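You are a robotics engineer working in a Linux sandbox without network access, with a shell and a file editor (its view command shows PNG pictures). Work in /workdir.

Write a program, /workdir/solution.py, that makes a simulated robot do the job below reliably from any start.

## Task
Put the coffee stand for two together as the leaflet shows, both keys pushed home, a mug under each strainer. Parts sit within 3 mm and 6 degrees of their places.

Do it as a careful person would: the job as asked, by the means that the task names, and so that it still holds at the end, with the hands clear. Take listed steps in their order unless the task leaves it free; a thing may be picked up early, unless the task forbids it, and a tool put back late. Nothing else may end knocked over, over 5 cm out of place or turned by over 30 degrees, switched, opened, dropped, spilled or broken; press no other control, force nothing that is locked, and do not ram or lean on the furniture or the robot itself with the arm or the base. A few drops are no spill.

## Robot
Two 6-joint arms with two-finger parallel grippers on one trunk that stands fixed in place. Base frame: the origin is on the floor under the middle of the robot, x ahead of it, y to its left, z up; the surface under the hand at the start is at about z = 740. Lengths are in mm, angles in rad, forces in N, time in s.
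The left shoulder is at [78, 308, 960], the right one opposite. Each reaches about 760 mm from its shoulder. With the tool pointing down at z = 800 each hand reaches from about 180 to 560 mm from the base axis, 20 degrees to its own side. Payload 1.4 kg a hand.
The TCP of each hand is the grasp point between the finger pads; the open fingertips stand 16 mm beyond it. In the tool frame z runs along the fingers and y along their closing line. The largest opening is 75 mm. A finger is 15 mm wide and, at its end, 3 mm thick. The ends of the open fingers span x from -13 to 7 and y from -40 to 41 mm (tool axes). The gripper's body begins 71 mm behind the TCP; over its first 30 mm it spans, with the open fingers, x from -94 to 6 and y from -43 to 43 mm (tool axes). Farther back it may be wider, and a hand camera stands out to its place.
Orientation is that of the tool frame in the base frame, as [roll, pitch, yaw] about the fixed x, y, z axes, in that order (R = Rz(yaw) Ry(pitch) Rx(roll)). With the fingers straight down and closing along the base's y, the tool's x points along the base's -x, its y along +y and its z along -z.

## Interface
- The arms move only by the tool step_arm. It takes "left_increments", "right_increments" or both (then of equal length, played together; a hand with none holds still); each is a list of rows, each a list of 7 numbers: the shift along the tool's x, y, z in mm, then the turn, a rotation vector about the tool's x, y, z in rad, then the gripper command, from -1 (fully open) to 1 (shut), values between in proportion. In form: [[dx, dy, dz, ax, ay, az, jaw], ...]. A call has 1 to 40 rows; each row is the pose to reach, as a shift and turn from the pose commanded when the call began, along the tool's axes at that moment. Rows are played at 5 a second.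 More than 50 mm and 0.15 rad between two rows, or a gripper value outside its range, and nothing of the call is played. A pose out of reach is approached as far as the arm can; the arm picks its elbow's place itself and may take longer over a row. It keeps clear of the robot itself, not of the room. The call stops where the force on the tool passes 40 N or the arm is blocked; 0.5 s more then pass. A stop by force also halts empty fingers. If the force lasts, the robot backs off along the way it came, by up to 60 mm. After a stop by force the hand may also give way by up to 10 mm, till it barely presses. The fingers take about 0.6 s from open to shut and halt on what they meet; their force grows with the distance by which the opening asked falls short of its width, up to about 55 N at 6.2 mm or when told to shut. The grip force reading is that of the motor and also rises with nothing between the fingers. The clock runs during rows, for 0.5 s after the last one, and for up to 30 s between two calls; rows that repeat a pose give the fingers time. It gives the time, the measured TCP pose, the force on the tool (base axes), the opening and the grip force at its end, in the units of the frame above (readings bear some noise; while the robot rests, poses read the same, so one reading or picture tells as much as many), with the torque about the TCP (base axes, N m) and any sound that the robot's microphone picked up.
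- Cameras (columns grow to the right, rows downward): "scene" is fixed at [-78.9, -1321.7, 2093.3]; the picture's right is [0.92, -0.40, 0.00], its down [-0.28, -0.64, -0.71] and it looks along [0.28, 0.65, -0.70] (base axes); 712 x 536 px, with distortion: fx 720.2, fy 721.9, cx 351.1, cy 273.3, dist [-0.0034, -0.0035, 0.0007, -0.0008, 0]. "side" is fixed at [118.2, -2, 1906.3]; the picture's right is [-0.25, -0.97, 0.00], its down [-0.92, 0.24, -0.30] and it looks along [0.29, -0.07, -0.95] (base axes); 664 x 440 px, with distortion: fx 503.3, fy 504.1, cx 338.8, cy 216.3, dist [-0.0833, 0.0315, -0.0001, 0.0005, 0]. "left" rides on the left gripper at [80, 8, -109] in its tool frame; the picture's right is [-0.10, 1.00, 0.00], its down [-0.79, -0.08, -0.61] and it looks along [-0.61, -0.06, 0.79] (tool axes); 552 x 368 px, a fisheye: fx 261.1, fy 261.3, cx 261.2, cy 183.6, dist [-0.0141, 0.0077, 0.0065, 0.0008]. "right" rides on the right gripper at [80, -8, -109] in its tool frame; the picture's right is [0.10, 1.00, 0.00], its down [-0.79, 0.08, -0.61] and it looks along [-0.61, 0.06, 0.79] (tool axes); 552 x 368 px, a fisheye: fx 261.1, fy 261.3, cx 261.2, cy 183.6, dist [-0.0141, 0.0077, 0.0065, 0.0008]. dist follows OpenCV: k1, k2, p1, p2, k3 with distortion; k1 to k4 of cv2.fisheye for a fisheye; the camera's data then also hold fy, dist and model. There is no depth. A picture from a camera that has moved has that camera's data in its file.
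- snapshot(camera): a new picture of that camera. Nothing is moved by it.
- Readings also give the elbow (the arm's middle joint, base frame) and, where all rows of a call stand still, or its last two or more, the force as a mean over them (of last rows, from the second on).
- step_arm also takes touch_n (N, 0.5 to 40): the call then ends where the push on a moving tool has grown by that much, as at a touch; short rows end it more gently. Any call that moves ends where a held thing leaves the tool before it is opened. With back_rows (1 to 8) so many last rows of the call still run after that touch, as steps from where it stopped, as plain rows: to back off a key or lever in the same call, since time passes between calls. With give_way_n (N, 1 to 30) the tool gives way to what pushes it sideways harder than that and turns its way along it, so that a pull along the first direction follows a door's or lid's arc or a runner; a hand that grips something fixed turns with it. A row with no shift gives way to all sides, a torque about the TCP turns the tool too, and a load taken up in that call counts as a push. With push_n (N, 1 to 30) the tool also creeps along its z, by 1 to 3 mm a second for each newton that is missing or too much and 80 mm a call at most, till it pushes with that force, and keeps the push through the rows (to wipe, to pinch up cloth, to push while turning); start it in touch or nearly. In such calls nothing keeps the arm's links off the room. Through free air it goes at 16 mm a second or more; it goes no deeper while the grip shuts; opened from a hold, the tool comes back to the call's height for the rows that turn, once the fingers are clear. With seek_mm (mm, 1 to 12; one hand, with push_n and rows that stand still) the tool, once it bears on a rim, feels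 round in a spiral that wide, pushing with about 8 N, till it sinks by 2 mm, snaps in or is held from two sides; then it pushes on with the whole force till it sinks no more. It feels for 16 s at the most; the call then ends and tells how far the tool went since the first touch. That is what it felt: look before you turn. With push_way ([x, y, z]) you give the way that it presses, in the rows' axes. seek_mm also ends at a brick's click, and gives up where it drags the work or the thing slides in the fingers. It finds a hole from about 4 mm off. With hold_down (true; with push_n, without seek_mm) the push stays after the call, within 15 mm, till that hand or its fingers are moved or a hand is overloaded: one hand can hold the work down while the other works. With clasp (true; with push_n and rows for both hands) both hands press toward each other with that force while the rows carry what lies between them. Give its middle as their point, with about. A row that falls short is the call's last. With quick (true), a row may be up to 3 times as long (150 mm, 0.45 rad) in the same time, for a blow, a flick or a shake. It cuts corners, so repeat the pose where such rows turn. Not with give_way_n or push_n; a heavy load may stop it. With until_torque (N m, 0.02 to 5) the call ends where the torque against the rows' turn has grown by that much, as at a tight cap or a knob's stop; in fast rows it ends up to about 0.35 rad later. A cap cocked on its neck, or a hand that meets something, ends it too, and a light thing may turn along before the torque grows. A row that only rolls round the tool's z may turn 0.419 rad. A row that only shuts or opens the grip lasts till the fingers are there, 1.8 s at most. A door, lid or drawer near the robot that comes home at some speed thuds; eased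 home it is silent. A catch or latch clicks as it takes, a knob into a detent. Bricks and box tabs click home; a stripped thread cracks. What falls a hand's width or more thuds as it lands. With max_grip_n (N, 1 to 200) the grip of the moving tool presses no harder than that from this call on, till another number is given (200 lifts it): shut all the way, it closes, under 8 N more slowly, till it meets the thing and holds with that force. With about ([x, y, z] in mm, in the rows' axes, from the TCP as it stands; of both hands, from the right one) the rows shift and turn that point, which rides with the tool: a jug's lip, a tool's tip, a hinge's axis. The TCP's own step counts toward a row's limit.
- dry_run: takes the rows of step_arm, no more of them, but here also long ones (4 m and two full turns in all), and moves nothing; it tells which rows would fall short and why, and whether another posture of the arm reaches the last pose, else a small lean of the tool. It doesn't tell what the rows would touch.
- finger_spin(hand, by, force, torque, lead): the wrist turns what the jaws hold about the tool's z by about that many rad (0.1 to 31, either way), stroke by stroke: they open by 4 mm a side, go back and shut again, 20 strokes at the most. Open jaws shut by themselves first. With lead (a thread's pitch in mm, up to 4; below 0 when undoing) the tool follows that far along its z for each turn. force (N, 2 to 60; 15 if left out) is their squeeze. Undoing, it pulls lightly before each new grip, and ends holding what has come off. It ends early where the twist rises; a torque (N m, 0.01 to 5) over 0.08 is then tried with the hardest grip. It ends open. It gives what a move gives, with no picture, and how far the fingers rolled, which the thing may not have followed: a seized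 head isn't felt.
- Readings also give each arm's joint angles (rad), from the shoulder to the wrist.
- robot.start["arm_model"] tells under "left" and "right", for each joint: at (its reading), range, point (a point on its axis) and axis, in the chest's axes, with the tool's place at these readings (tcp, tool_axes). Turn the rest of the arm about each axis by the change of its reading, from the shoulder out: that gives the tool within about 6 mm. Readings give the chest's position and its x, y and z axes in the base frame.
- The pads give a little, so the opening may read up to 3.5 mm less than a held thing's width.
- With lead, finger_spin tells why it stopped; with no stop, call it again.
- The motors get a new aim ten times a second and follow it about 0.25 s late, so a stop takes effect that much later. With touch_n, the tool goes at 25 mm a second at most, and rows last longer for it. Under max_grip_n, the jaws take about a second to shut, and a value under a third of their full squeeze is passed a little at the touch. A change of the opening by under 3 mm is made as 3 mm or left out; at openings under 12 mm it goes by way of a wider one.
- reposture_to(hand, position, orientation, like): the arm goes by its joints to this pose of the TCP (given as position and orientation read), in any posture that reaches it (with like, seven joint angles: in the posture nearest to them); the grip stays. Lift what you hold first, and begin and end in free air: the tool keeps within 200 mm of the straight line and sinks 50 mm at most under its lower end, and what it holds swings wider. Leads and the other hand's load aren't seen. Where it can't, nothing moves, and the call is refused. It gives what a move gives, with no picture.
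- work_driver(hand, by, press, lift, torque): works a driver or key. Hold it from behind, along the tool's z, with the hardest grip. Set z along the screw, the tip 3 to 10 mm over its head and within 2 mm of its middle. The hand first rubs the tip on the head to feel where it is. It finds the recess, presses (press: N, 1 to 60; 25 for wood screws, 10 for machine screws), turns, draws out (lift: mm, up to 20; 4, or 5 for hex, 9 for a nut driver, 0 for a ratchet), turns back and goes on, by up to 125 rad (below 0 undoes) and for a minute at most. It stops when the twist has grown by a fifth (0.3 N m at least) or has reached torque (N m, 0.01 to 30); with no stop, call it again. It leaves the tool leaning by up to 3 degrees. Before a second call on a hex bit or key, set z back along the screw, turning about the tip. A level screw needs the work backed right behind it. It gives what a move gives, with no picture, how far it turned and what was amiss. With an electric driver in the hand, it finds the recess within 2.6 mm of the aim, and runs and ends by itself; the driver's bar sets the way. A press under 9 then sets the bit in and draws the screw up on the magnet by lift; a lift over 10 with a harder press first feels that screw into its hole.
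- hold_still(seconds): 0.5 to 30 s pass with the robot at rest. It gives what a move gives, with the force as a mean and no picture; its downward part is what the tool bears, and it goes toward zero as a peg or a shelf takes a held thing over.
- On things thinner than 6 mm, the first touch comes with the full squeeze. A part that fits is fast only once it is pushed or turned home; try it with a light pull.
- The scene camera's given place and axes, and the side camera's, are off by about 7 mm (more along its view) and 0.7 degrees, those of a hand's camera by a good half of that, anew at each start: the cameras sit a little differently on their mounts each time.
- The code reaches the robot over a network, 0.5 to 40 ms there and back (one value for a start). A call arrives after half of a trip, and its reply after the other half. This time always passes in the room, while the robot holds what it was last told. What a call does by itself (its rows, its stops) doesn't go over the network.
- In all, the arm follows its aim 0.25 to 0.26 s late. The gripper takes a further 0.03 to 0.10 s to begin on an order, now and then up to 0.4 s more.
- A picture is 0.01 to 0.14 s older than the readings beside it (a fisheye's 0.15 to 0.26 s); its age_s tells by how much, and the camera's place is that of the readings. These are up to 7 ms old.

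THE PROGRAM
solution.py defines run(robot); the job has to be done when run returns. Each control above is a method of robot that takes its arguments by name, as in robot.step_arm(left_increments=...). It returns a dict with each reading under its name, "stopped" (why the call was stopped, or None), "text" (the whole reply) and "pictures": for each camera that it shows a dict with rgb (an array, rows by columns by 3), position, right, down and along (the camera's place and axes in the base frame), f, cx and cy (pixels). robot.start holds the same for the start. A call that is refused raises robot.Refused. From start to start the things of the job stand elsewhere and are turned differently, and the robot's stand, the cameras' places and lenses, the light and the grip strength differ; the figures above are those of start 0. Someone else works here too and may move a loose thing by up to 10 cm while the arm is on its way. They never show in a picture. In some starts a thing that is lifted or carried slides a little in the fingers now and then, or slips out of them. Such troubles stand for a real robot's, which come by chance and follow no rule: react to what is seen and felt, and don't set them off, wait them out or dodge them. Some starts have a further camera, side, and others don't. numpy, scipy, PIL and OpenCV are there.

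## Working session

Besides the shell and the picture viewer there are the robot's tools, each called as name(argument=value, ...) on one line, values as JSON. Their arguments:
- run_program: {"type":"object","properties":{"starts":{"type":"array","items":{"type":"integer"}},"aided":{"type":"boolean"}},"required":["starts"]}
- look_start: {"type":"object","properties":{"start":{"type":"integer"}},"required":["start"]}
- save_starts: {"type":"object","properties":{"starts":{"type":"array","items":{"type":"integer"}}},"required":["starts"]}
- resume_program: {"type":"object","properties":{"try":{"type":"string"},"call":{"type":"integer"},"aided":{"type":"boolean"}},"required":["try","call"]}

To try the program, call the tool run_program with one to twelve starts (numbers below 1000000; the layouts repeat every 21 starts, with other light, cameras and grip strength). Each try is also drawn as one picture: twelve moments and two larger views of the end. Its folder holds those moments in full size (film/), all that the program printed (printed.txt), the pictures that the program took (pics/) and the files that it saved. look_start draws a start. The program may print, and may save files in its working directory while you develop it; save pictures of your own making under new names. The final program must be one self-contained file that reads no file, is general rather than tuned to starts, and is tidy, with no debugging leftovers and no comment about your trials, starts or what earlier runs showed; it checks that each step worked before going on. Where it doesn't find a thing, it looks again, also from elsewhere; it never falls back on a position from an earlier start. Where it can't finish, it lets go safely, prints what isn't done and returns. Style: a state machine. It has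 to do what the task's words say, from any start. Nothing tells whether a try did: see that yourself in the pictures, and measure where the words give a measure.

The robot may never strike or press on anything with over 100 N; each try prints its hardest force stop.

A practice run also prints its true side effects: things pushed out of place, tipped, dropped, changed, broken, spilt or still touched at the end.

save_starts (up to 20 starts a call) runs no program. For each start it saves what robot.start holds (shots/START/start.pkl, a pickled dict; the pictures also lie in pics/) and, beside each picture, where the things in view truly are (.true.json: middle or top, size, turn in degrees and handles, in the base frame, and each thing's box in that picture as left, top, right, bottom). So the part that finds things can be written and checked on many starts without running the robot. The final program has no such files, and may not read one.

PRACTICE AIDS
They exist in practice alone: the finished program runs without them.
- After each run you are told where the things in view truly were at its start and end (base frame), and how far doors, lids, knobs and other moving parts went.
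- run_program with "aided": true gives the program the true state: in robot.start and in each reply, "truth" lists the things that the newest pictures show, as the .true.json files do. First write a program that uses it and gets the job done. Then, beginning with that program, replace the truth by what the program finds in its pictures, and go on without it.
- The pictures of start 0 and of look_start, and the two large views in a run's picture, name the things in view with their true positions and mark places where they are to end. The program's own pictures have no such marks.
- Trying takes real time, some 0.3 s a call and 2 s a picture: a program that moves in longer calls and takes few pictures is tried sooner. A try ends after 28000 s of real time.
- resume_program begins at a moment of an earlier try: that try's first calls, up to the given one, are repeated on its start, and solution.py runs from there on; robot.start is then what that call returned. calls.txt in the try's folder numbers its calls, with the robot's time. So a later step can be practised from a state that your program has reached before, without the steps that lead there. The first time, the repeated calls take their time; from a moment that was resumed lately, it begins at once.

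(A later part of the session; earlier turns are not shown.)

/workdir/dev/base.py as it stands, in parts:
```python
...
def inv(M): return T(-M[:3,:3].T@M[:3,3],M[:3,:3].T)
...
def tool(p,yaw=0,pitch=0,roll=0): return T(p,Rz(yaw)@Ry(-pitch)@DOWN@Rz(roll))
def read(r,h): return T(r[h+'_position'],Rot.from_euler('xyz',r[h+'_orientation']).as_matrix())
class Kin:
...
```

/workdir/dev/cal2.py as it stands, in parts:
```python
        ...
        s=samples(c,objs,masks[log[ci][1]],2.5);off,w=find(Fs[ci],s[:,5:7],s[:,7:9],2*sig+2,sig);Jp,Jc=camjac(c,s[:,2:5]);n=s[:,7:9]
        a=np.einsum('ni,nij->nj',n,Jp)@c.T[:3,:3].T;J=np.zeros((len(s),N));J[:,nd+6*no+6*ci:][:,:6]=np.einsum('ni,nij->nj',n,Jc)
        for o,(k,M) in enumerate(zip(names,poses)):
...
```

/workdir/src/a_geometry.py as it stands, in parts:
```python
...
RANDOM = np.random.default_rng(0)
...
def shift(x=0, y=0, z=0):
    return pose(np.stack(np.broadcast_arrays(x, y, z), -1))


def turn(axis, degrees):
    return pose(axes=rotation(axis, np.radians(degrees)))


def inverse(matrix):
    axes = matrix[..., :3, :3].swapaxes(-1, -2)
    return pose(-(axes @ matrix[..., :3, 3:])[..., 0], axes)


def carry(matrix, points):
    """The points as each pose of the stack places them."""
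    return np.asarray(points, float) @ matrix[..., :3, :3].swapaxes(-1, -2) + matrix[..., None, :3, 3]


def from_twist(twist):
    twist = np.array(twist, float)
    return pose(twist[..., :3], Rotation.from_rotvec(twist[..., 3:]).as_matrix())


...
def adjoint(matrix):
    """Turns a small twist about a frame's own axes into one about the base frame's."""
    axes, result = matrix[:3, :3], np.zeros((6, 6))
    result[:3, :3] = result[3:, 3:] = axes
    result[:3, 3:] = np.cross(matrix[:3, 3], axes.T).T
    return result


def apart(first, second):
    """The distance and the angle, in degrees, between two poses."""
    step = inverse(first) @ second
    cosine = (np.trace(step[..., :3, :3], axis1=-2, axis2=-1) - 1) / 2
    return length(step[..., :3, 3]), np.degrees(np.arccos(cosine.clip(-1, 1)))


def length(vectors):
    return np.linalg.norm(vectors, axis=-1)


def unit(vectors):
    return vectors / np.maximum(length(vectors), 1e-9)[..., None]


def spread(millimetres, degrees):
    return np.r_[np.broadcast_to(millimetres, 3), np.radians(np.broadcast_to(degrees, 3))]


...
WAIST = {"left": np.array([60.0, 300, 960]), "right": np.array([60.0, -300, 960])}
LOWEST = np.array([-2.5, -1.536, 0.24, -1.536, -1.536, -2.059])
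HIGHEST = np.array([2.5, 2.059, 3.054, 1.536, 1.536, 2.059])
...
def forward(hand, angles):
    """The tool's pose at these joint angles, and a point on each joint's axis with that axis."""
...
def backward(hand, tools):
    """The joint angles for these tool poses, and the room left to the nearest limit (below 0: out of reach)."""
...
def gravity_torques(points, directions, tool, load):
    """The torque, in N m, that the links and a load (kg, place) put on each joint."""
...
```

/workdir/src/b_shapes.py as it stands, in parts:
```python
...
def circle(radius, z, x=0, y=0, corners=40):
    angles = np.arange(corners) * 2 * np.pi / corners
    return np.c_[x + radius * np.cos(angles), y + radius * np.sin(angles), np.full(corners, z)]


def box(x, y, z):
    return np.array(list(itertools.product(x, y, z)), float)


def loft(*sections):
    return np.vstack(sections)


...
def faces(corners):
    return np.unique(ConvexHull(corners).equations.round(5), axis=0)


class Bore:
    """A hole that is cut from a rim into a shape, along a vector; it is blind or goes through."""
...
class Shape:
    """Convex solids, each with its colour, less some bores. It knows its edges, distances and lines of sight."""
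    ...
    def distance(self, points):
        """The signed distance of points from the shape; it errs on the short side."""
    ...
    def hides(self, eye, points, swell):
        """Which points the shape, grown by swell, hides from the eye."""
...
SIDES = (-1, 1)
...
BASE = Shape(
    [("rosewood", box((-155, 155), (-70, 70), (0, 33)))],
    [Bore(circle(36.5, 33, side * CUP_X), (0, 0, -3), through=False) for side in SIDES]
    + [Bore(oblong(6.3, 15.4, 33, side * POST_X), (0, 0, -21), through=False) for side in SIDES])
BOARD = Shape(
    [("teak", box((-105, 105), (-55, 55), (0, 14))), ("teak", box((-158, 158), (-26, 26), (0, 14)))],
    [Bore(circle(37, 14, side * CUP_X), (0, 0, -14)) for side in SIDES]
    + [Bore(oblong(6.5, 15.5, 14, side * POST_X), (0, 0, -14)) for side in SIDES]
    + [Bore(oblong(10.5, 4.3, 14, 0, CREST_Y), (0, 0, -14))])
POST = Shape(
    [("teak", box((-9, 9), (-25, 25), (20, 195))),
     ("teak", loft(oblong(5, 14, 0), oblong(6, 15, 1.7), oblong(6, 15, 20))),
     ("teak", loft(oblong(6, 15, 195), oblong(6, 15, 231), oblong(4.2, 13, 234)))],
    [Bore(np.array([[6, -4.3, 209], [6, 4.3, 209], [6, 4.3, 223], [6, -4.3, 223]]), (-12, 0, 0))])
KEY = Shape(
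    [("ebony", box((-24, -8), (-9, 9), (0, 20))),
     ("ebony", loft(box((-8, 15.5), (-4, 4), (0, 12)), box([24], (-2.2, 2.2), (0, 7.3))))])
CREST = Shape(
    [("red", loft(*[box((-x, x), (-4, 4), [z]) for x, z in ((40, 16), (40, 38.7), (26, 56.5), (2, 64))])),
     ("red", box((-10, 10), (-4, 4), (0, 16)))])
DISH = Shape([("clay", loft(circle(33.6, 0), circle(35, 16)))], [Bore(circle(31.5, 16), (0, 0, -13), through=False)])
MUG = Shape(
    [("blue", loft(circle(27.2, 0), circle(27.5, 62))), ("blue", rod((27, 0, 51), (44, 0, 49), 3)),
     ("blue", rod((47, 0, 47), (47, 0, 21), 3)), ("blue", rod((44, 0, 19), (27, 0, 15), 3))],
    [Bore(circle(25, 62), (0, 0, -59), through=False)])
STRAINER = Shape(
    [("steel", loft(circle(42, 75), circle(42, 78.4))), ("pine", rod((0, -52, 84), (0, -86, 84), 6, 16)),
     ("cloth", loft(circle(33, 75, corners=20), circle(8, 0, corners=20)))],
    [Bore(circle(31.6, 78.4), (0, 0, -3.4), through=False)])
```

View /workdir/tmp/a.png

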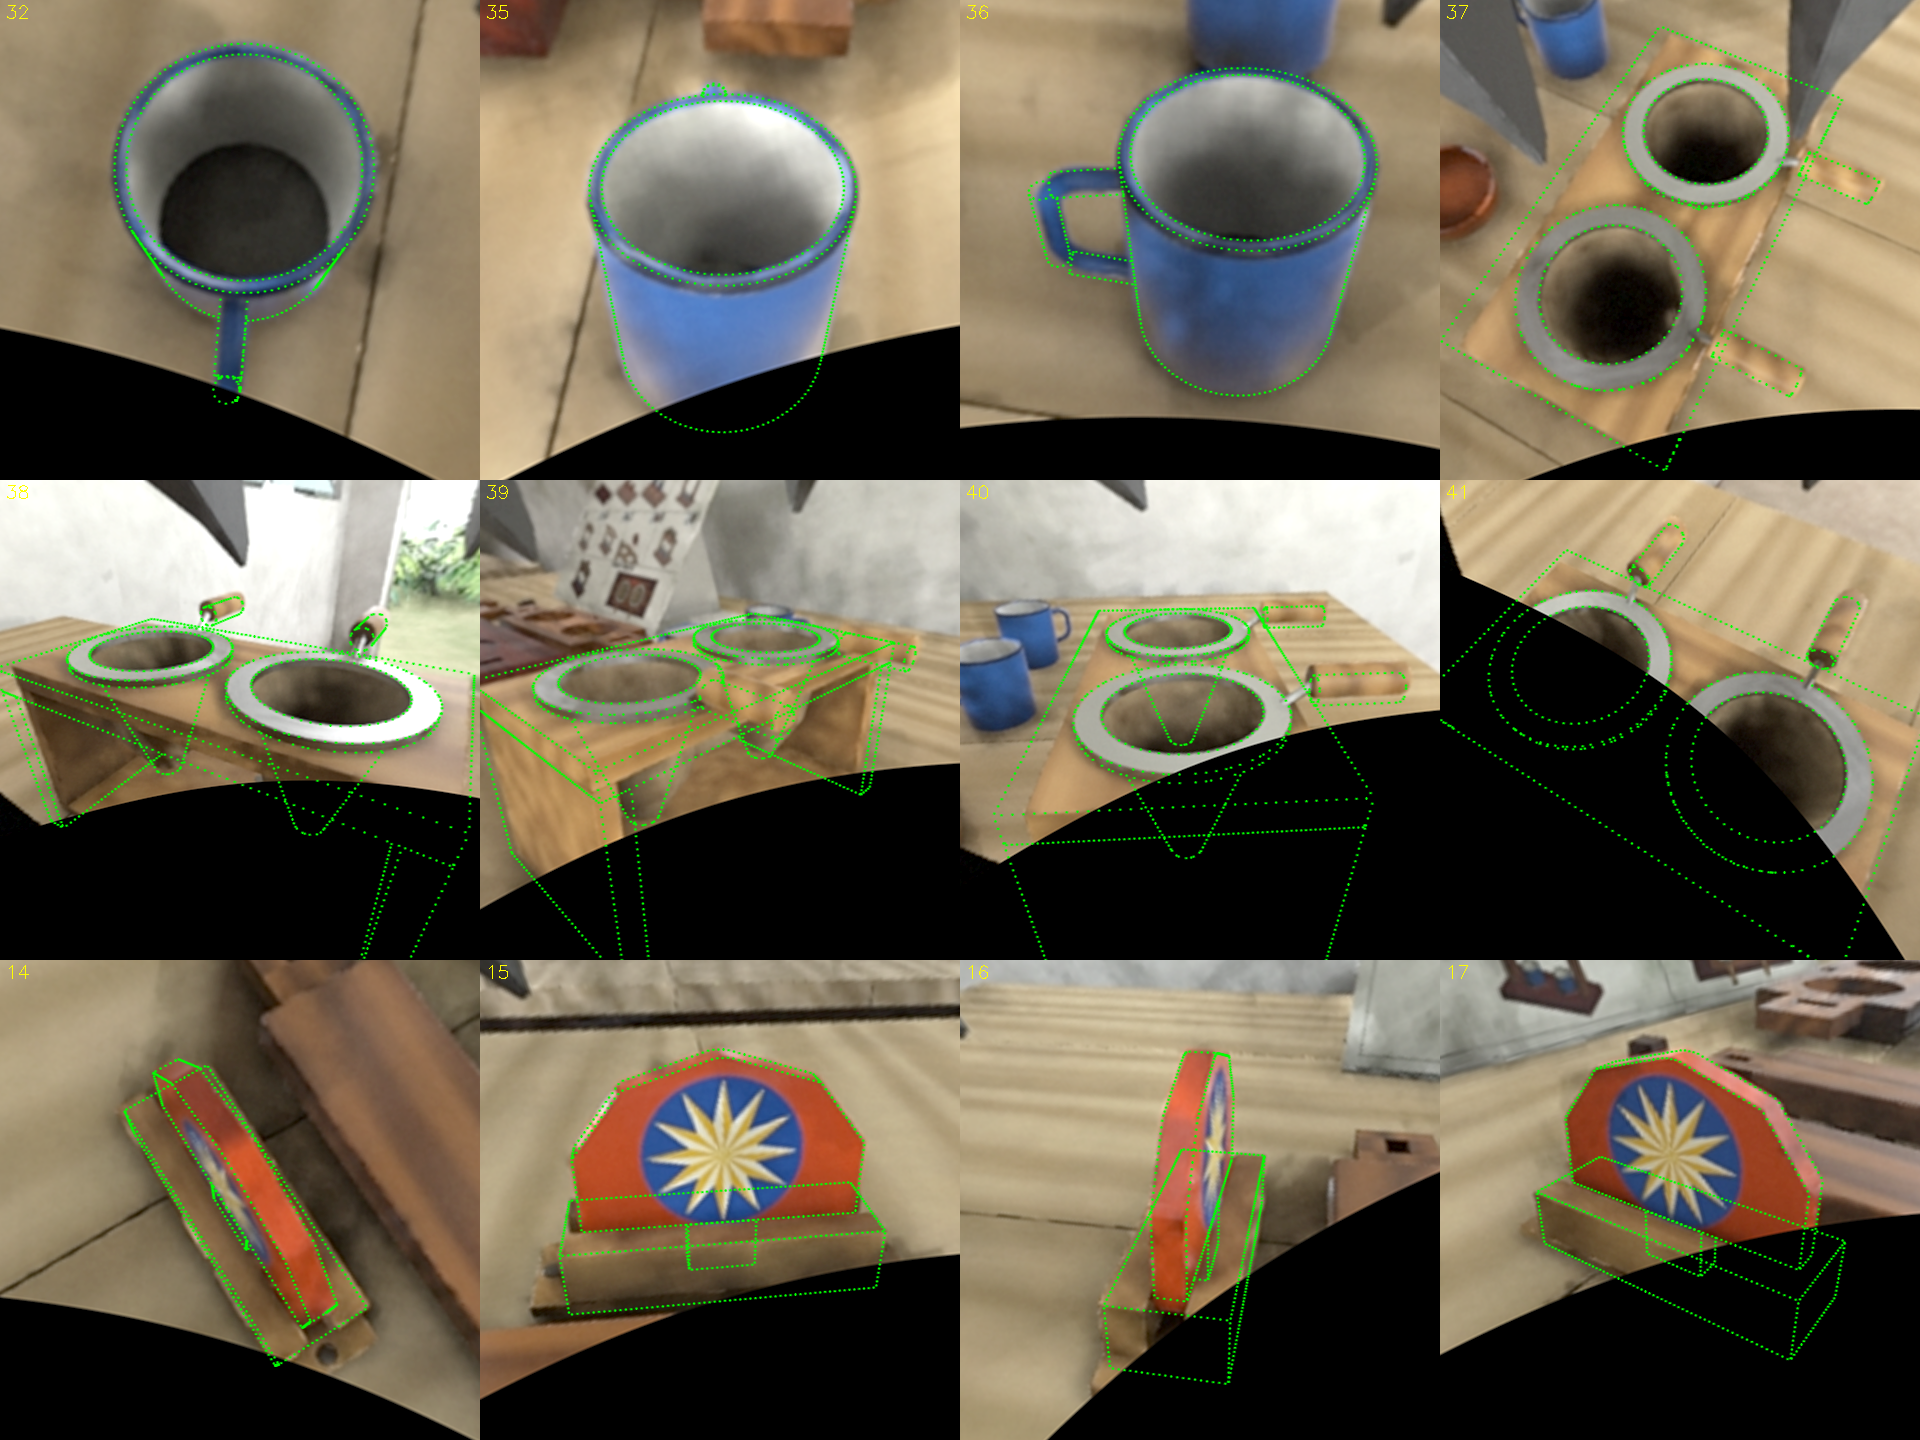

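```bash
cd /workdir/src && cat >> b_shapes.py <<'E'
RACK = Shape(
    [("pine", box((-98, 98), (-47, 47), (90, 102))), ("pine", box((-98, -86), (-47, 47), (0, 90))),
     ("pine", box((86, 98), (-47, 47), (0, 90)))],
    [Bore(circle(37, 102, side * 47.5), (0, 0, -12)) for side in SIDES])
HOLDER = Shape([("pine", box((-45, 45), (5, 15), (0, 20))), ("pine", box((-45, 45), (-15, -5), (0, 20))),
                ("pine", box((-56, 56), (-15, 15), (0, 3.5)))])
LEAFLET = Shape([("paper", carry(turn(X, 60), box((-210, 210), (0, 297), (-2, 0))))])

# A finger as cross-sections along the tool's z: z, lowest x, highest x, thickness.
FINGER = np.array([[16, -4, 4, 2.5], [0, -19, 6, 5], [-20, -36, 7, 10], [-38, -58, 7, 16], [-60, -90, 7, 23]])
FINGERS = [Shape([("robot", loft(*[box((a, b), (0, side * thick), [z]) for z, a, b, thick in FINGER[k:k + 2]]))
                  for k in range(len(FINGER) - 1)]) for side in SIDES]
PALM = Shape([("robot", box((-94, 7), (-46, 46), (-95, -58)))])
E
cat > c_belief.py <<'E'

# ------------------------------------------------------------------------------------------ what is believed

class Belief:
    """A Kalman filter over small corrections to poses and to the arms' joint readings."""

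    def __init__(self):
        self.mean, self.covariance = np.zeros(0), np.zeros((0, 0))

    def claim(self, sigmas):
        slots = np.arange(len(sigmas)) + len(self.mean)
        self.mean, self.covariance = np.pad(self.mean, (0, len(slots))), np.pad(self.covariance, (0, len(slots)))
        self.covariance[slots, slots] = np.square(sigmas)
        return slots

    def fade(self, slots, kept, covariance):
        """Keeps only a share of what is known about these slots; the rest is drawn anew."""
        self.mean[slots] *= kept
        self.covariance[slots] *= np.reshape(kept, (-1, 1))
        self.covariance[:, slots] *= kept
        self.covariance[np.ix_(slots, slots)] += (1 - np.square(kept)) * covariance

    def learn(self, rows, information, measured):
        """Takes in that rows @ (truth - mean) was measured, with this inverse covariance."""
        link = self.covariance @ rows.T
        gain = link @ np.linalg.solve(np.eye(len(rows)) + information @ rows @ link, information)
        self.mean += gain @ measured
        self.covariance -= gain @ link.T
        self.covariance = (self.covariance + self.covariance.T) / 2


class Frame:
    """An uncertain pose, relative to a parent or (with none) to the base frame."""

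    def __init__(self, belief, local, sigmas, parent=None):
        self.belief, self.slots = belief, belief.claim(np.zeros(6))
        self.put(local, sigmas, parent)

    def put(self, local, sigmas, parent=None, pivot=(0, 0, 0)):
        """Starts afresh at a pose; the sigmas go by the parent's axes, and turns by the frame's own pivot."""
        self.anchor, self.parent = local, parent
        change = adjoint(inverse(local) @ pose(carry(local, [pivot])[0]))
        self.belief.fade(self.slots, 0.0, change @ np.diag(np.square(sigmas)) @ change.T)

    @property
    def local(self):
        return self.anchor @ from_twist(self.belief.mean[self.slots])

    @property
    def pose(self):
        return self.parent.pose @ self.local if self.parent else self.local

    def jacobian(self):
        rows = self.parent.jacobian() if self.parent else np.zeros((6, len(self.belief.mean)))
        rows[:, self.slots] += adjoint(self.pose)
        return rows


class Linkage:
    """Where a tool truly is, given its readings: the arm's foot and joints are off, sag and have some play."""
    PLAY = np.radians([0.12, 0.12, 0.12, 0.2, 0.25, 0.25])

    def __init__(self, belief, hand, angles):
        self.belief, self.hand, self.angles = belief, hand, angles
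        self.foot = Frame(belief, pose(WAIST[hand]), spread((9, 7, 5), 0.5))
        self.offset = belief.claim(np.radians([0.7, 0.7, 0.7, 2.5, 2.5, 2.5]))
        self.sag = belief.claim(np.radians([0.01, 0.1, 0.15, 0.6, 0.6, 0.6]))
        self.play = belief.claim(self.PLAY)
        belief.mean[self.sag] = np.radians([0, 0.05, 0.05, 0.8, 1.1, 0.5])
        self.load = (0.0, np.zeros(3))

    def moved_to(self, angles):
        travel = np.abs(angles - self.angles)
        self.belief.fade(self.play, np.exp(-(travel + travel.mean()) / 0.5), np.diag(self.PLAY ** 2))
        self.angles = angles

    def torques(self, angles):
        tool, points, directions = forward(self.hand, angles)
        return gravity_torques(points, directions, tool, (self.load[0], carry(tool, [self.load[1]])[0]))

    def slack(self, angles):
        mean = self.belief.mean
        return mean[self.offset] + mean[self.play] + mean[self.sag] * self.torques(angles)

    @property
    def stance(self):
        return self.foot.pose @ pose(-WAIST[self.hand])

    @property
    def pose(self):
        return self.stance @ forward(self.hand, self.angles + self.slack(self.angles))[0]

    def reach(self, tools):
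        """The joint readings that truly put the tool at these poses, and the room left to the joints' limits."""
        angles, room = backward(self.hand, inverse(self.stance) @ tools)
        angles = angles - self.slack(angles if angles.ndim == 1 else self.angles)
        return angles, np.minimum(room, np.minimum(angles - LOWEST, HIGHEST - angles).min(-1))

    def jacobian(self):
        _, points, directions = forward(self.hand, self.angles + self.slack(self.angles))
        screws = adjoint(self.stance) @ np.c_[np.cross(points, directions), directions].T
        rows = self.foot.jacobian()
        rows[:, self.offset] = rows[:, self.play] = screws
        rows[:, self.sag] = screws * self.torques(self.angles)
        return rows

E
cat > d_view.py <<'E'

# ------------------------------------------------------------------------------------------------- pictures

def camera_pose(picture):
    axes = np.array([picture["right"], picture["down"], picture["along"]], float).T
    return pose(picture["position"], Rotation.from_matrix(axes).as_matrix())


def opponent(rgb):
    """Brightness, red against green and green against blue."""
    return np.asarray(rgb, np.float32) @ np.float32([[1 / 3, 1, 0], [1 / 3, -1, 1], [1 / 3, 0, -1]])


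class View:
    """A picture, with its lens and the frame of its camera."""
    DIRECTIONS = 8

    def __init__(self, picture, frame):
        self.rgb, self.frame = np.ascontiguousarray(picture["rgb"], np.uint8), frame
        self.fisheye = "fisheye" in str(picture.get("model"))
        self.focus = np.array([picture["f"], picture.get("fy", picture["f"])])
        self.centre = np.array([picture["cx"], picture["cy"]])
        self.lens = np.r_[picture.get("dist", []), np.zeros(5)][:5]
        self.size = np.array(self.rgb.shape[1::-1])
        self.edge_maps = {}

    def pixels(self, points):
        """Where points, given in the camera's frame, show."""
        if self.fisheye:
            radius = np.maximum(np.hypot(points[..., X], points[..., Y]), 1e-6)
            angle = np.minimum(np.arctan2(radius, points[..., Z]), 1.5)
            bent = angle * np.polyval([*self.lens[3::-1], 1], angle ** 2)
            return points[..., :2] * (bent / radius)[..., None] * self.focus + self.centre
        k1, k2, p1, p2, k3 = self.lens
        x, y = np.moveaxis((points[..., :2] / np.maximum(points[..., 2:], 1)).clip(-1.2, 1.2), -1, 0)
        square = x * x + y * y
        gain = np.polyval([k3, k2, k1, 1], square)
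        bent = [x * gain + 2 * p1 * x * y + p2 * (square + 2 * x * x),
                y * gain + 2 * p2 * x * y + p1 * (square + 2 * y * y)]
        return np.stack(bent, -1) * self.focus + self.centre

    def shows(self, pixels):
        inside = ((pixels > 4) & (pixels < self.size - 5)).all(-1)
        return inside & (length((pixels - self.centre) / self.focus) < 1.05)

    def pick(self, maps, layer, pixels):
        columns, rows = np.moveaxis((pixels + 0.5).clip(0, self.size - 1).astype(np.int32), -1, 0)
        return maps[layer, rows, columns]

    @cached_property
    def smooth(self):
        return cv2.GaussianBlur(self.rgb.astype(np.float32), (0, 0), 0.6)

    def edge_map(self, reach):
        """For each direction, how clearly an edge that faces this way passes within reach of each pixel."""
        if reach not in self.edge_maps:
            kernel = np.ones((reach, reach))
            self.edge_maps[reach] = np.array([cv2.GaussianBlur(cv2.dilate(layer, kernel), (0, 0), reach / 2)
                                              for layer in self.edge_strengths])
        return self.edge_maps[reach]

    @cached_property
    def edge_strengths(self):
        shades = opponent(np.log(cv2.GaussianBlur(self.smooth, (0, 0), 0.8) + 25)) * np.float32([1, 1.6, 1.1])
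        dx, dy = cv2.Sobel(shades, -1, 1, 0) / 8, cv2.Sobel(shades, -1, 0, 1) / 8
        xx, xy, yy = (dx * dx).sum(2), (dx * dy).sum(2), (dy * dy).sum(2)
        layers = []
        for angle in np.arange(self.DIRECTIONS) * np.pi / self.DIRECTIONS:
            cos, sin = float(np.cos(angle)), float(np.sin(angle))
            across = np.maximum(xx * cos ** 2 + 2 * xy * cos * sin + yy * sin ** 2, 0)
            power = np.maximum(np.sqrt(across) - 1.5 * np.sqrt(np.maximum(xx + yy - across, 0)), 0) ** 2
            layers.append(power / (power + 0.035 ** 2))
        return layers

    def direction(self, normals):
        angle = np.arctan2(normals[..., Y], normals[..., X])
        return np.round(angle * self.DIRECTIONS / np.pi).astype(np.int32) % self.DIRECTIONS

    def nearest_edges(self, pixels, normals, sigma):
        """How far along each normal the likeliest edge lies, and how much it counts."""
        steps = np.arange(-2 * sigma - 2, 2 * sigma + 2.01, 0.5)
        sideways = np.multiply.outer([-1, 0, 1], normals[:, ::-1] * [1, -1])
        spots = (pixels + sideways)[:, :, None] + steps[:, None] * normals[:, None]
        profile = np.mean([cv2.remap(self.smooth, line.astype(np.float32), None, cv2.INTER_LINEAR,
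                                     borderMode=cv2.BORDER_REPLICATE) for line in spots], 0)
        change = profile[:, 2:] - profile[:, :-2]
        slope = length(opponent(change) * [1, 1.2, 1])
        contrast = length(opponent(change / (profile[:, 1:-1] + 25)) * [1, 1.6, 1.1])[:, 1:-1]
        before, here, after = slope[:, :-2], slope[:, 1:-1], slope[:, 2:]
        offsets = steps[2:-2] + (0.25 * (before - after) / np.minimum(before - 2 * here + after, -1e-6)).clip(-0.3, 0.3)
        weights = (here > before) * (here >= after) * contrast ** 2 / (contrast ** 2 + 0.06 ** 2)
        weights *= np.exp(-0.5 * (offsets / sigma) ** 2)
        best = np.arange(len(pixels)), weights.argmax(1)
        return offsets[best], weights[best]

    def project(self, edges, relative):
        """The pixels of edge points at these poses in the camera's frame, with the edges' outward normals."""
        pixels = self.pixels(carry(relative, edges.points))
        along = self.pixels(carry(relative, edges.points + edges.steps)) - pixels
        outward = self.pixels(carry(relative, edges.points + 0.3 * (edges.first + edges.second))) - pixels
        normals = unit(along[..., ::-1] * [1, -1])
        return pixels, normals * np.where((normals * outward).sum(-1) < 0, -1, 1)[..., None], length(along)


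def facing(edges, relative):
    """Which edge points are on the silhouette, and which on creases that face the camera."""
    sight = unit(inverse(relative)[..., None, :3, 3] - edges.points)
    first, second = (sight * edges.first).sum(-1), (sight * edges.second).sum(-1)
    return (first > 0) != (second > 0), (np.minimum(first, second) > 0.12) & ((edges.first * edges.second).sum(1) < 0.5)


class Blockers:
    """What may stand between a camera and a thing: shapes at their poses, and balls."""

    def __init__(self, shapes, balls):
        self.shapes, self.balls = shapes, balls

    def hide(self, eye, points):
        hidden = self.near_lines(eye, points, self.balls).any(1)
        for shape, placed in self.shapes:
            bound = np.c_[carry(placed, [shape.middle]), shape.radius + 1]
            near = np.flatnonzero(self.near_lines(eye, points, bound)[:, 0] & ~hidden)
            if len(near):
                into = inverse(placed)
                hidden[near] = shape.hides(carry(into, [eye])[0], carry(into, points[near]), 0.5)
        return hidden

    @staticmethod
    def near_lines(eye, points, balls):
        lines, centres = points - eye, balls[:, :3] - eye
        squares, products = (lines ** 2).sum(1)[:, None], lines @ centres.T
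        share = (products / squares).clip(0, 1)
        return (centres ** 2).sum(1) - 2 * share * products + share ** 2 * squares < balls[:, 3] ** 2


def visible_edges(view, shape, relative, blockers, spacing):
    """The edge points of a shape that show in the view, some pixels apart."""
    edges = shape.edges[np.logical_or(*facing(shape.edges, relative))]
    pixels, _, steps = view.project(edges, relative)
    run = np.cumsum(steps) / spacing
    edges = edges[view.shows(pixels) & (np.floor(run) > np.floor(run - steps / spacing))]
    edges = edges[~shape.hides(inverse(relative)[:3, 3], edges.points, -0.3)]
    camera = view.frame.pose
    return edges[~blockers.hide(camera[:3, 3], carry(camera @ relative, edges.points))]


def pixel_rates(view, points, relative):
    """How the points' pixels change with a twist of their frame."""
    placed = carry(relative, points)
    rates = np.stack([view.pixels(placed + 0.1 * axis) - view.pixels(placed) for axis in relative[:3, :3].T], 2) * 10
    return np.concatenate([rates, np.cross(points[:, None], rates)], 2)


def search(view, edges, relative, covariance):
    """Twists within the covariance that lay the edges best on the picture's, found from coarse to fine."""
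    values, vectors = np.linalg.eigh(covariance)
    scale = vectors * np.sqrt(values.clip(0))
    edges = edges[::len(edges) // 110 + 1]
    stray = np.sqrt(np.mean((pixel_rates(view, edges.points, relative) @ scale) ** 2) * 12)
    seeds = np.zeros((1, 6))
    if stray < 1.2:
        return seeds
    directions = view.direction(view.project(edges, relative)[1])
    weights = np.where(facing(edges, relative)[0], 1, 0.5)
    rounds = [(9, 1.2, int(min(8000, 20 * stray ** 2)))] * bool(stray > 5)
    for reach, width, count in rounds + [(5, min(1.2, 5 / stray), 900), (3, min(0.6, 2 / stray), 600)]:
        draws = seeds[np.arange(count) % len(seeds)] + RANDOM.normal(size=(count, 6)) * width
        pixels = view.pixels(carry(relative @ from_twist(draws @ scale.T), edges.points))
        found = np.where(view.shows(pixels), view.pick(view.edge_map(reach), directions, pixels), 0.2)
        scores = found @ weights / weights.sum() - 0.003 * (draws ** 2).sum(1)
        seeds = draws[np.argsort(-scores)[:30]]
    return seeds[:1] @ scale.T


@dataclass
class Fit:
    """A measured twist of a thing, its inverse covariance, and how well and at how many points the edges agree."""
    twist: np.ndarray
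    information: np.ndarray
    quality: float
    points: int


def fit_edges(view, shape, relative, covariance, blockers, twist):
    """Draws a shape's edges onto the picture's, by Gauss-Newton steps from a twist. Its outline may swell a bit."""
    prior = np.linalg.inv(covariance + np.diag(spread(0.05, 0.02) ** 2))
    for step, sigma in enumerate((2.5, 1.8, 1.3, 1.0, 1.0)):
        placed = relative @ from_twist(twist)
        if step in (0, 3):
            edges = visible_edges(view, shape, placed, blockers, 3)
            silhouette = facing(edges, placed)[0]
        if len(edges) < 8:
            return Fit(twist, np.zeros((6, 6)), 0, len(edges))
        pixels, normals, _ = view.project(edges, placed)
        offsets, found = view.nearest_edges(pixels, normals, sigma)
        weights = found * np.where(silhouette, 1, 0.5) / sigma ** 2
        rows = np.c_[np.einsum("ni,nij->nj", normals, pixel_rates(view, edges.points, placed)), silhouette]
        normal, pull = rows.T @ (rows * weights[:, None]), rows.T @ (weights * offsets)
        swell = normal[:6, 6] / (normal[6, 6] + 1 / 0.3 ** 2)
        information, pull = normal[:6, :6] - np.outer(swell, normal[6, :6]), pull[:6] - swell * pull[6]
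        pull = pull + information @ twist
        twist = np.linalg.solve(information + prior, pull)
    measured = twist + np.linalg.lstsq(information + 1e-3 * prior, prior @ twist, rcond=None)[0]
    quality = np.average(found, weights=np.where(silhouette, 1, 0.3))
    return Fit(measured, information, quality, len(edges))

E
python3 - <<'E'
exec(open('a_geometry.py').read()+open('b_shapes.py').read())
e=MUG.edges
print(len(e),[( (e.points[:,0]>30)&(e.points[:,0]<42)&(e.points[:,2]>45)).sum(), ((e.points[:,0]>30)&(e.points[:,0]<42)&(e.points[:,2]<25)).sum()])
print([len(s.edges) for s in (BASE,BOARD,POST,KEY,CREST,DISH,MUG,STRAINER)],[len(s.skin) for s in (BASE,BOARD,POST,KEY,CREST,DISH,MUG,STRAINER)])
print([len(f) for f in MUG.faces]); print(MUG.faces[1]); print(MUG.distance(np.array([[35,0,55.],[35,5,50],[35,0,45]])))
E
```

```text
2520 [np.int64(94), np.int64(100)]
[1724, 2868, 1078, 276, 446, 880, 2520, 2052] [4456, 1334, 656, 61, 251, 176, 304, 496]
[42, 14, 14, 14]
[[-9.931500e-01  0.000000e+00  1.168400e-01  2.085616e+01]
 [-1.164800e-01 -7.827000e-02 -9.901000e-01  5.074254e+01]
 [-1.054500e-01  4.306800e-01 -8.963200e-01  4.566188e+01]
 [-9.630000e-02 -5.662500e-01 -8.185900e-01  4.145031e+01]
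 [-6.616000e-02  8.242300e-01 -5.623700e-01  2.756971e+01]
 [-5.032000e-02 -9.025100e-01 -4.277300e-01  2.027505e+01]
 [-9.150000e-03  9.969300e-01 -7.774000e-02  1.313790e+00]
 [ 9.150000e-03 -9.969300e-01  7.774000e-02 -7.109350e+00]
 [ 5.032000e-02  9.025100e-01  4.277300e-01 -2.607061e+01]
 [ 6.616000e-02 -8.242300e-01  5.623700e-01 -3.336526e+01]
 [ 9.630000e-02  5.662500e-01  8.185900e-01 -4.724587e+01]
 [ 1.054500e-01 -4.306800e-01  8.963200e-01 -5.145744e+01]
 [ 1.164800e-01  7.827000e-02  9.901000e-01 -5.653809e+01]
 [ 9.931500e-01 -0.000000e+00 -1.168400e-01 -3.797341e+01]]
[1.99421 2.09119 2.11124]
```

```bash
cd /workdir/src && python3 - <<'E'
import re
s=open('c_belief.py').read()
a=s.index('    def learn(');b=s.index('class Frame')
s=s[:a]+'''    def about(self, rows):
        return rows @ self.covariance @ rows.T

    def learn(self, rows, information, pull, floor):
        """Takes in a measurement of rows @ (truth - mean), in information form, that is no surer than floor."""
        link = self.covariance @ rows.T
        gain = link @ np.linalg.inv(np.eye(len(rows)) + information @ (rows @ link + floor))
        self.mean += gain @ pull
        self.covariance -= gain @ information @ link.T
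        self.covariance = (self.covariance + self.covariance.T) / 2


'''+s[b:]
open('c_belief.py','w').write(s)
s=open('d_view.py').read()
s=s.replace('''    """A measured twist of a thing, its inverse covariance, and how well and at how many points the edges agree."""
    twist: np.ndarray
    information: np.ndarray
''','''    """The likeliest twist of a thing, what the edges alone say of it, and how well and at how many points they fit."""
    twist: np.ndarray
    information: np.ndarray
    pull: np.ndarray
''').replace("return Fit(twist, np.zeros((6, 6)), 0, len(edges))","return Fit(twist, np.zeros((6, 6)), np.zeros(6), 0, len(edges))")
s=s.replace('''    measured = twist + np.linalg.lstsq(information + 1e-3 * prior, prior @ twist, rcond=None)[0]
    quality = np.average(found, weights=np.where(silhouette, 1, 0.3))
    return Fit(measured, information, quality, len(edges))''','''    return Fit(twist, information, pull, np.average(found, weights=np.where(silhouette, 1, 0.3)), len(edges))''')
open('d_view.py','w').write(s)
E
cat >> b_shapes.py <<'E'


def string(start, end, radius, count):
    """Balls (x, y, z, radius) in a row."""
    centres = np.linspace(start, end, count, axis=-2)
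    return np.concatenate([centres, np.full(centres.shape[:-1] + (1,), float(radius))], -1)


def finger_balls(side):
    rows = []
    for z, count in ((14.5, 3), (9, 4), (2, 4), (-7, 4), (-18, 4), (-32, 4), (-48, 4)):
        low, high, thick = (np.interp(-z, -FINGER[:, 0], FINGER[:, k]) for k in (1, 2, 3))
        radius = thick / 2
        rows.append(string([low + radius, side * radius, z], [high - radius, side * radius, z], radius, count))
    return loft(*rows)


FINGER_BALLS = loft(*map(finger_balls, SIDES))
HAND_BALLS = loft(
    *[string([x, -36, -75], [x, 36, -75], 16, 4) for x in (-80, -44, -8)],
    string([-44, 0, -105], [-44, 0, -170], 35, 3), string([0, 0, -115], [60, 0, -118], 11, 4), [[86, 0, -118, 25]])


def hand_balls(gap):
    """The gripper as balls in the tool's frame; its fingers come first."""
    fingers = FINGER_BALLS.copy()
    fingers[:, Y] += np.sign(fingers[:, Y]) * gap / 2
    return loft(fingers, HAND_BALLS)


def link_balls(points, directions):
    """The arm from its shoulder to its wrist as balls, given the joints' points and axes."""
    shoulder, elbow, pitch, wrist = np.moveaxis(points[..., 1:5, :], -2, 0)
    across, up = directions[..., 1, :], directions[..., 4, :]
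    knuckle = elbow + 0.057 * (pitch - elbow) + 0.231 * np.cross(pitch - elbow, across)
    return np.concatenate([string(shoulder, elbow, 42, 6), string(knuckle, pitch, 37, 7),
                           string(wrist - 10 * up, wrist + 45 * up, 36, 2)], -2)


def place_balls(poses, balls):
    centres = carry(poses, balls[:, :3])
    return np.concatenate([centres, np.broadcast_to(balls[:, 3:], centres.shape[:-1] + (1,))], -1)
E
cd /workdir; cat > tmp/t.py <<'E'
import pickle
exec(''.join(open(f'src/{f}.py').read() for f in 'a_geometry b_shapes c_belief d_view'.split()))
def rd(r,h): return pose(r[h+'_position'],Rotation.from_euler('xyz',r[h+'_orientation']).as_matrix())
def show(p,r,hs,size=480,ext=520,c=None):
    v=View(p,None);C=camera_pose(p);B=[]
    for h in hs:
        M=rd(r,h);_,P,D=forward(h,backward(h,M)[0]);B+=[link_balls(P,D),place_balls(M,hand_balls(75))]
    B=np.vstack(B);c=(rd(r,hs[0])@shift(-30,0,-130))[:3,3] if c is None else c
    z=c-C[:3,3];d=length(z);z/=d;x=unit(np.cross(z,[0,0,1.]));y=np.cross(z,x);g=(np.arange(size)-size/2)/size*ext
    W=c+g[None,:,None]*x+g[:,None,None]*y
    im=cv2.remap(v.rgb,v.pixels(carry(inverse(C),W.reshape(-1,3))).reshape(size,size,2).astype('f4'),None,cv2.INTER_CUBIC);im=np.ascontiguousarray((255*(im/230).clip(0,1)**.55).astype('u1')[...,::-1])
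    m=np.zeros((size,size),'u1');w=B[:,:3]-C[:3,3]
    for a,b,k,rr in zip(w@x,w@y,w@z,B[:,3]):
        if k>20: cv2.circle(m,(int(a/k*d/ext*size+size/2),int(b/k*d/ext*size+size/2)),int(round(rr/k*d/ext*size)),1,-1)
    im[cv2.dilate(m,np.ones((2,2)))>cv2.erode(m,np.ones((1,1)))]=(0,255,0);return im
ims=[]
for i,h,c in ((13,'left','scene'),(16,'right','scene'),(7,'right','scene'),(8,'left','scene'),(14,'left','scene'),(11,'right','scene'),(0,'right','side'),(8,'left','side')):
    s=pickle.load(open(f'shots/{i}/start.pkl','rb'));ims.append(show(s['pictures'][c],s,[h],c=(rd(s,h)@shift(30,0,-150))[:3,3]))
for n,r,p in [l for l in pickle.load(open('runs/007_start12/log.pkl','rb')) if l[0]=='other']: ims.append(show(p,r,['left'],ext=340))
cv2.imwrite('tmp/a.png',np.vstack([np.hstack(ims[i:i+4]) for i in range(0,12,4)]))
E
python3 tmp/t.py
```

```text
(no output)
```

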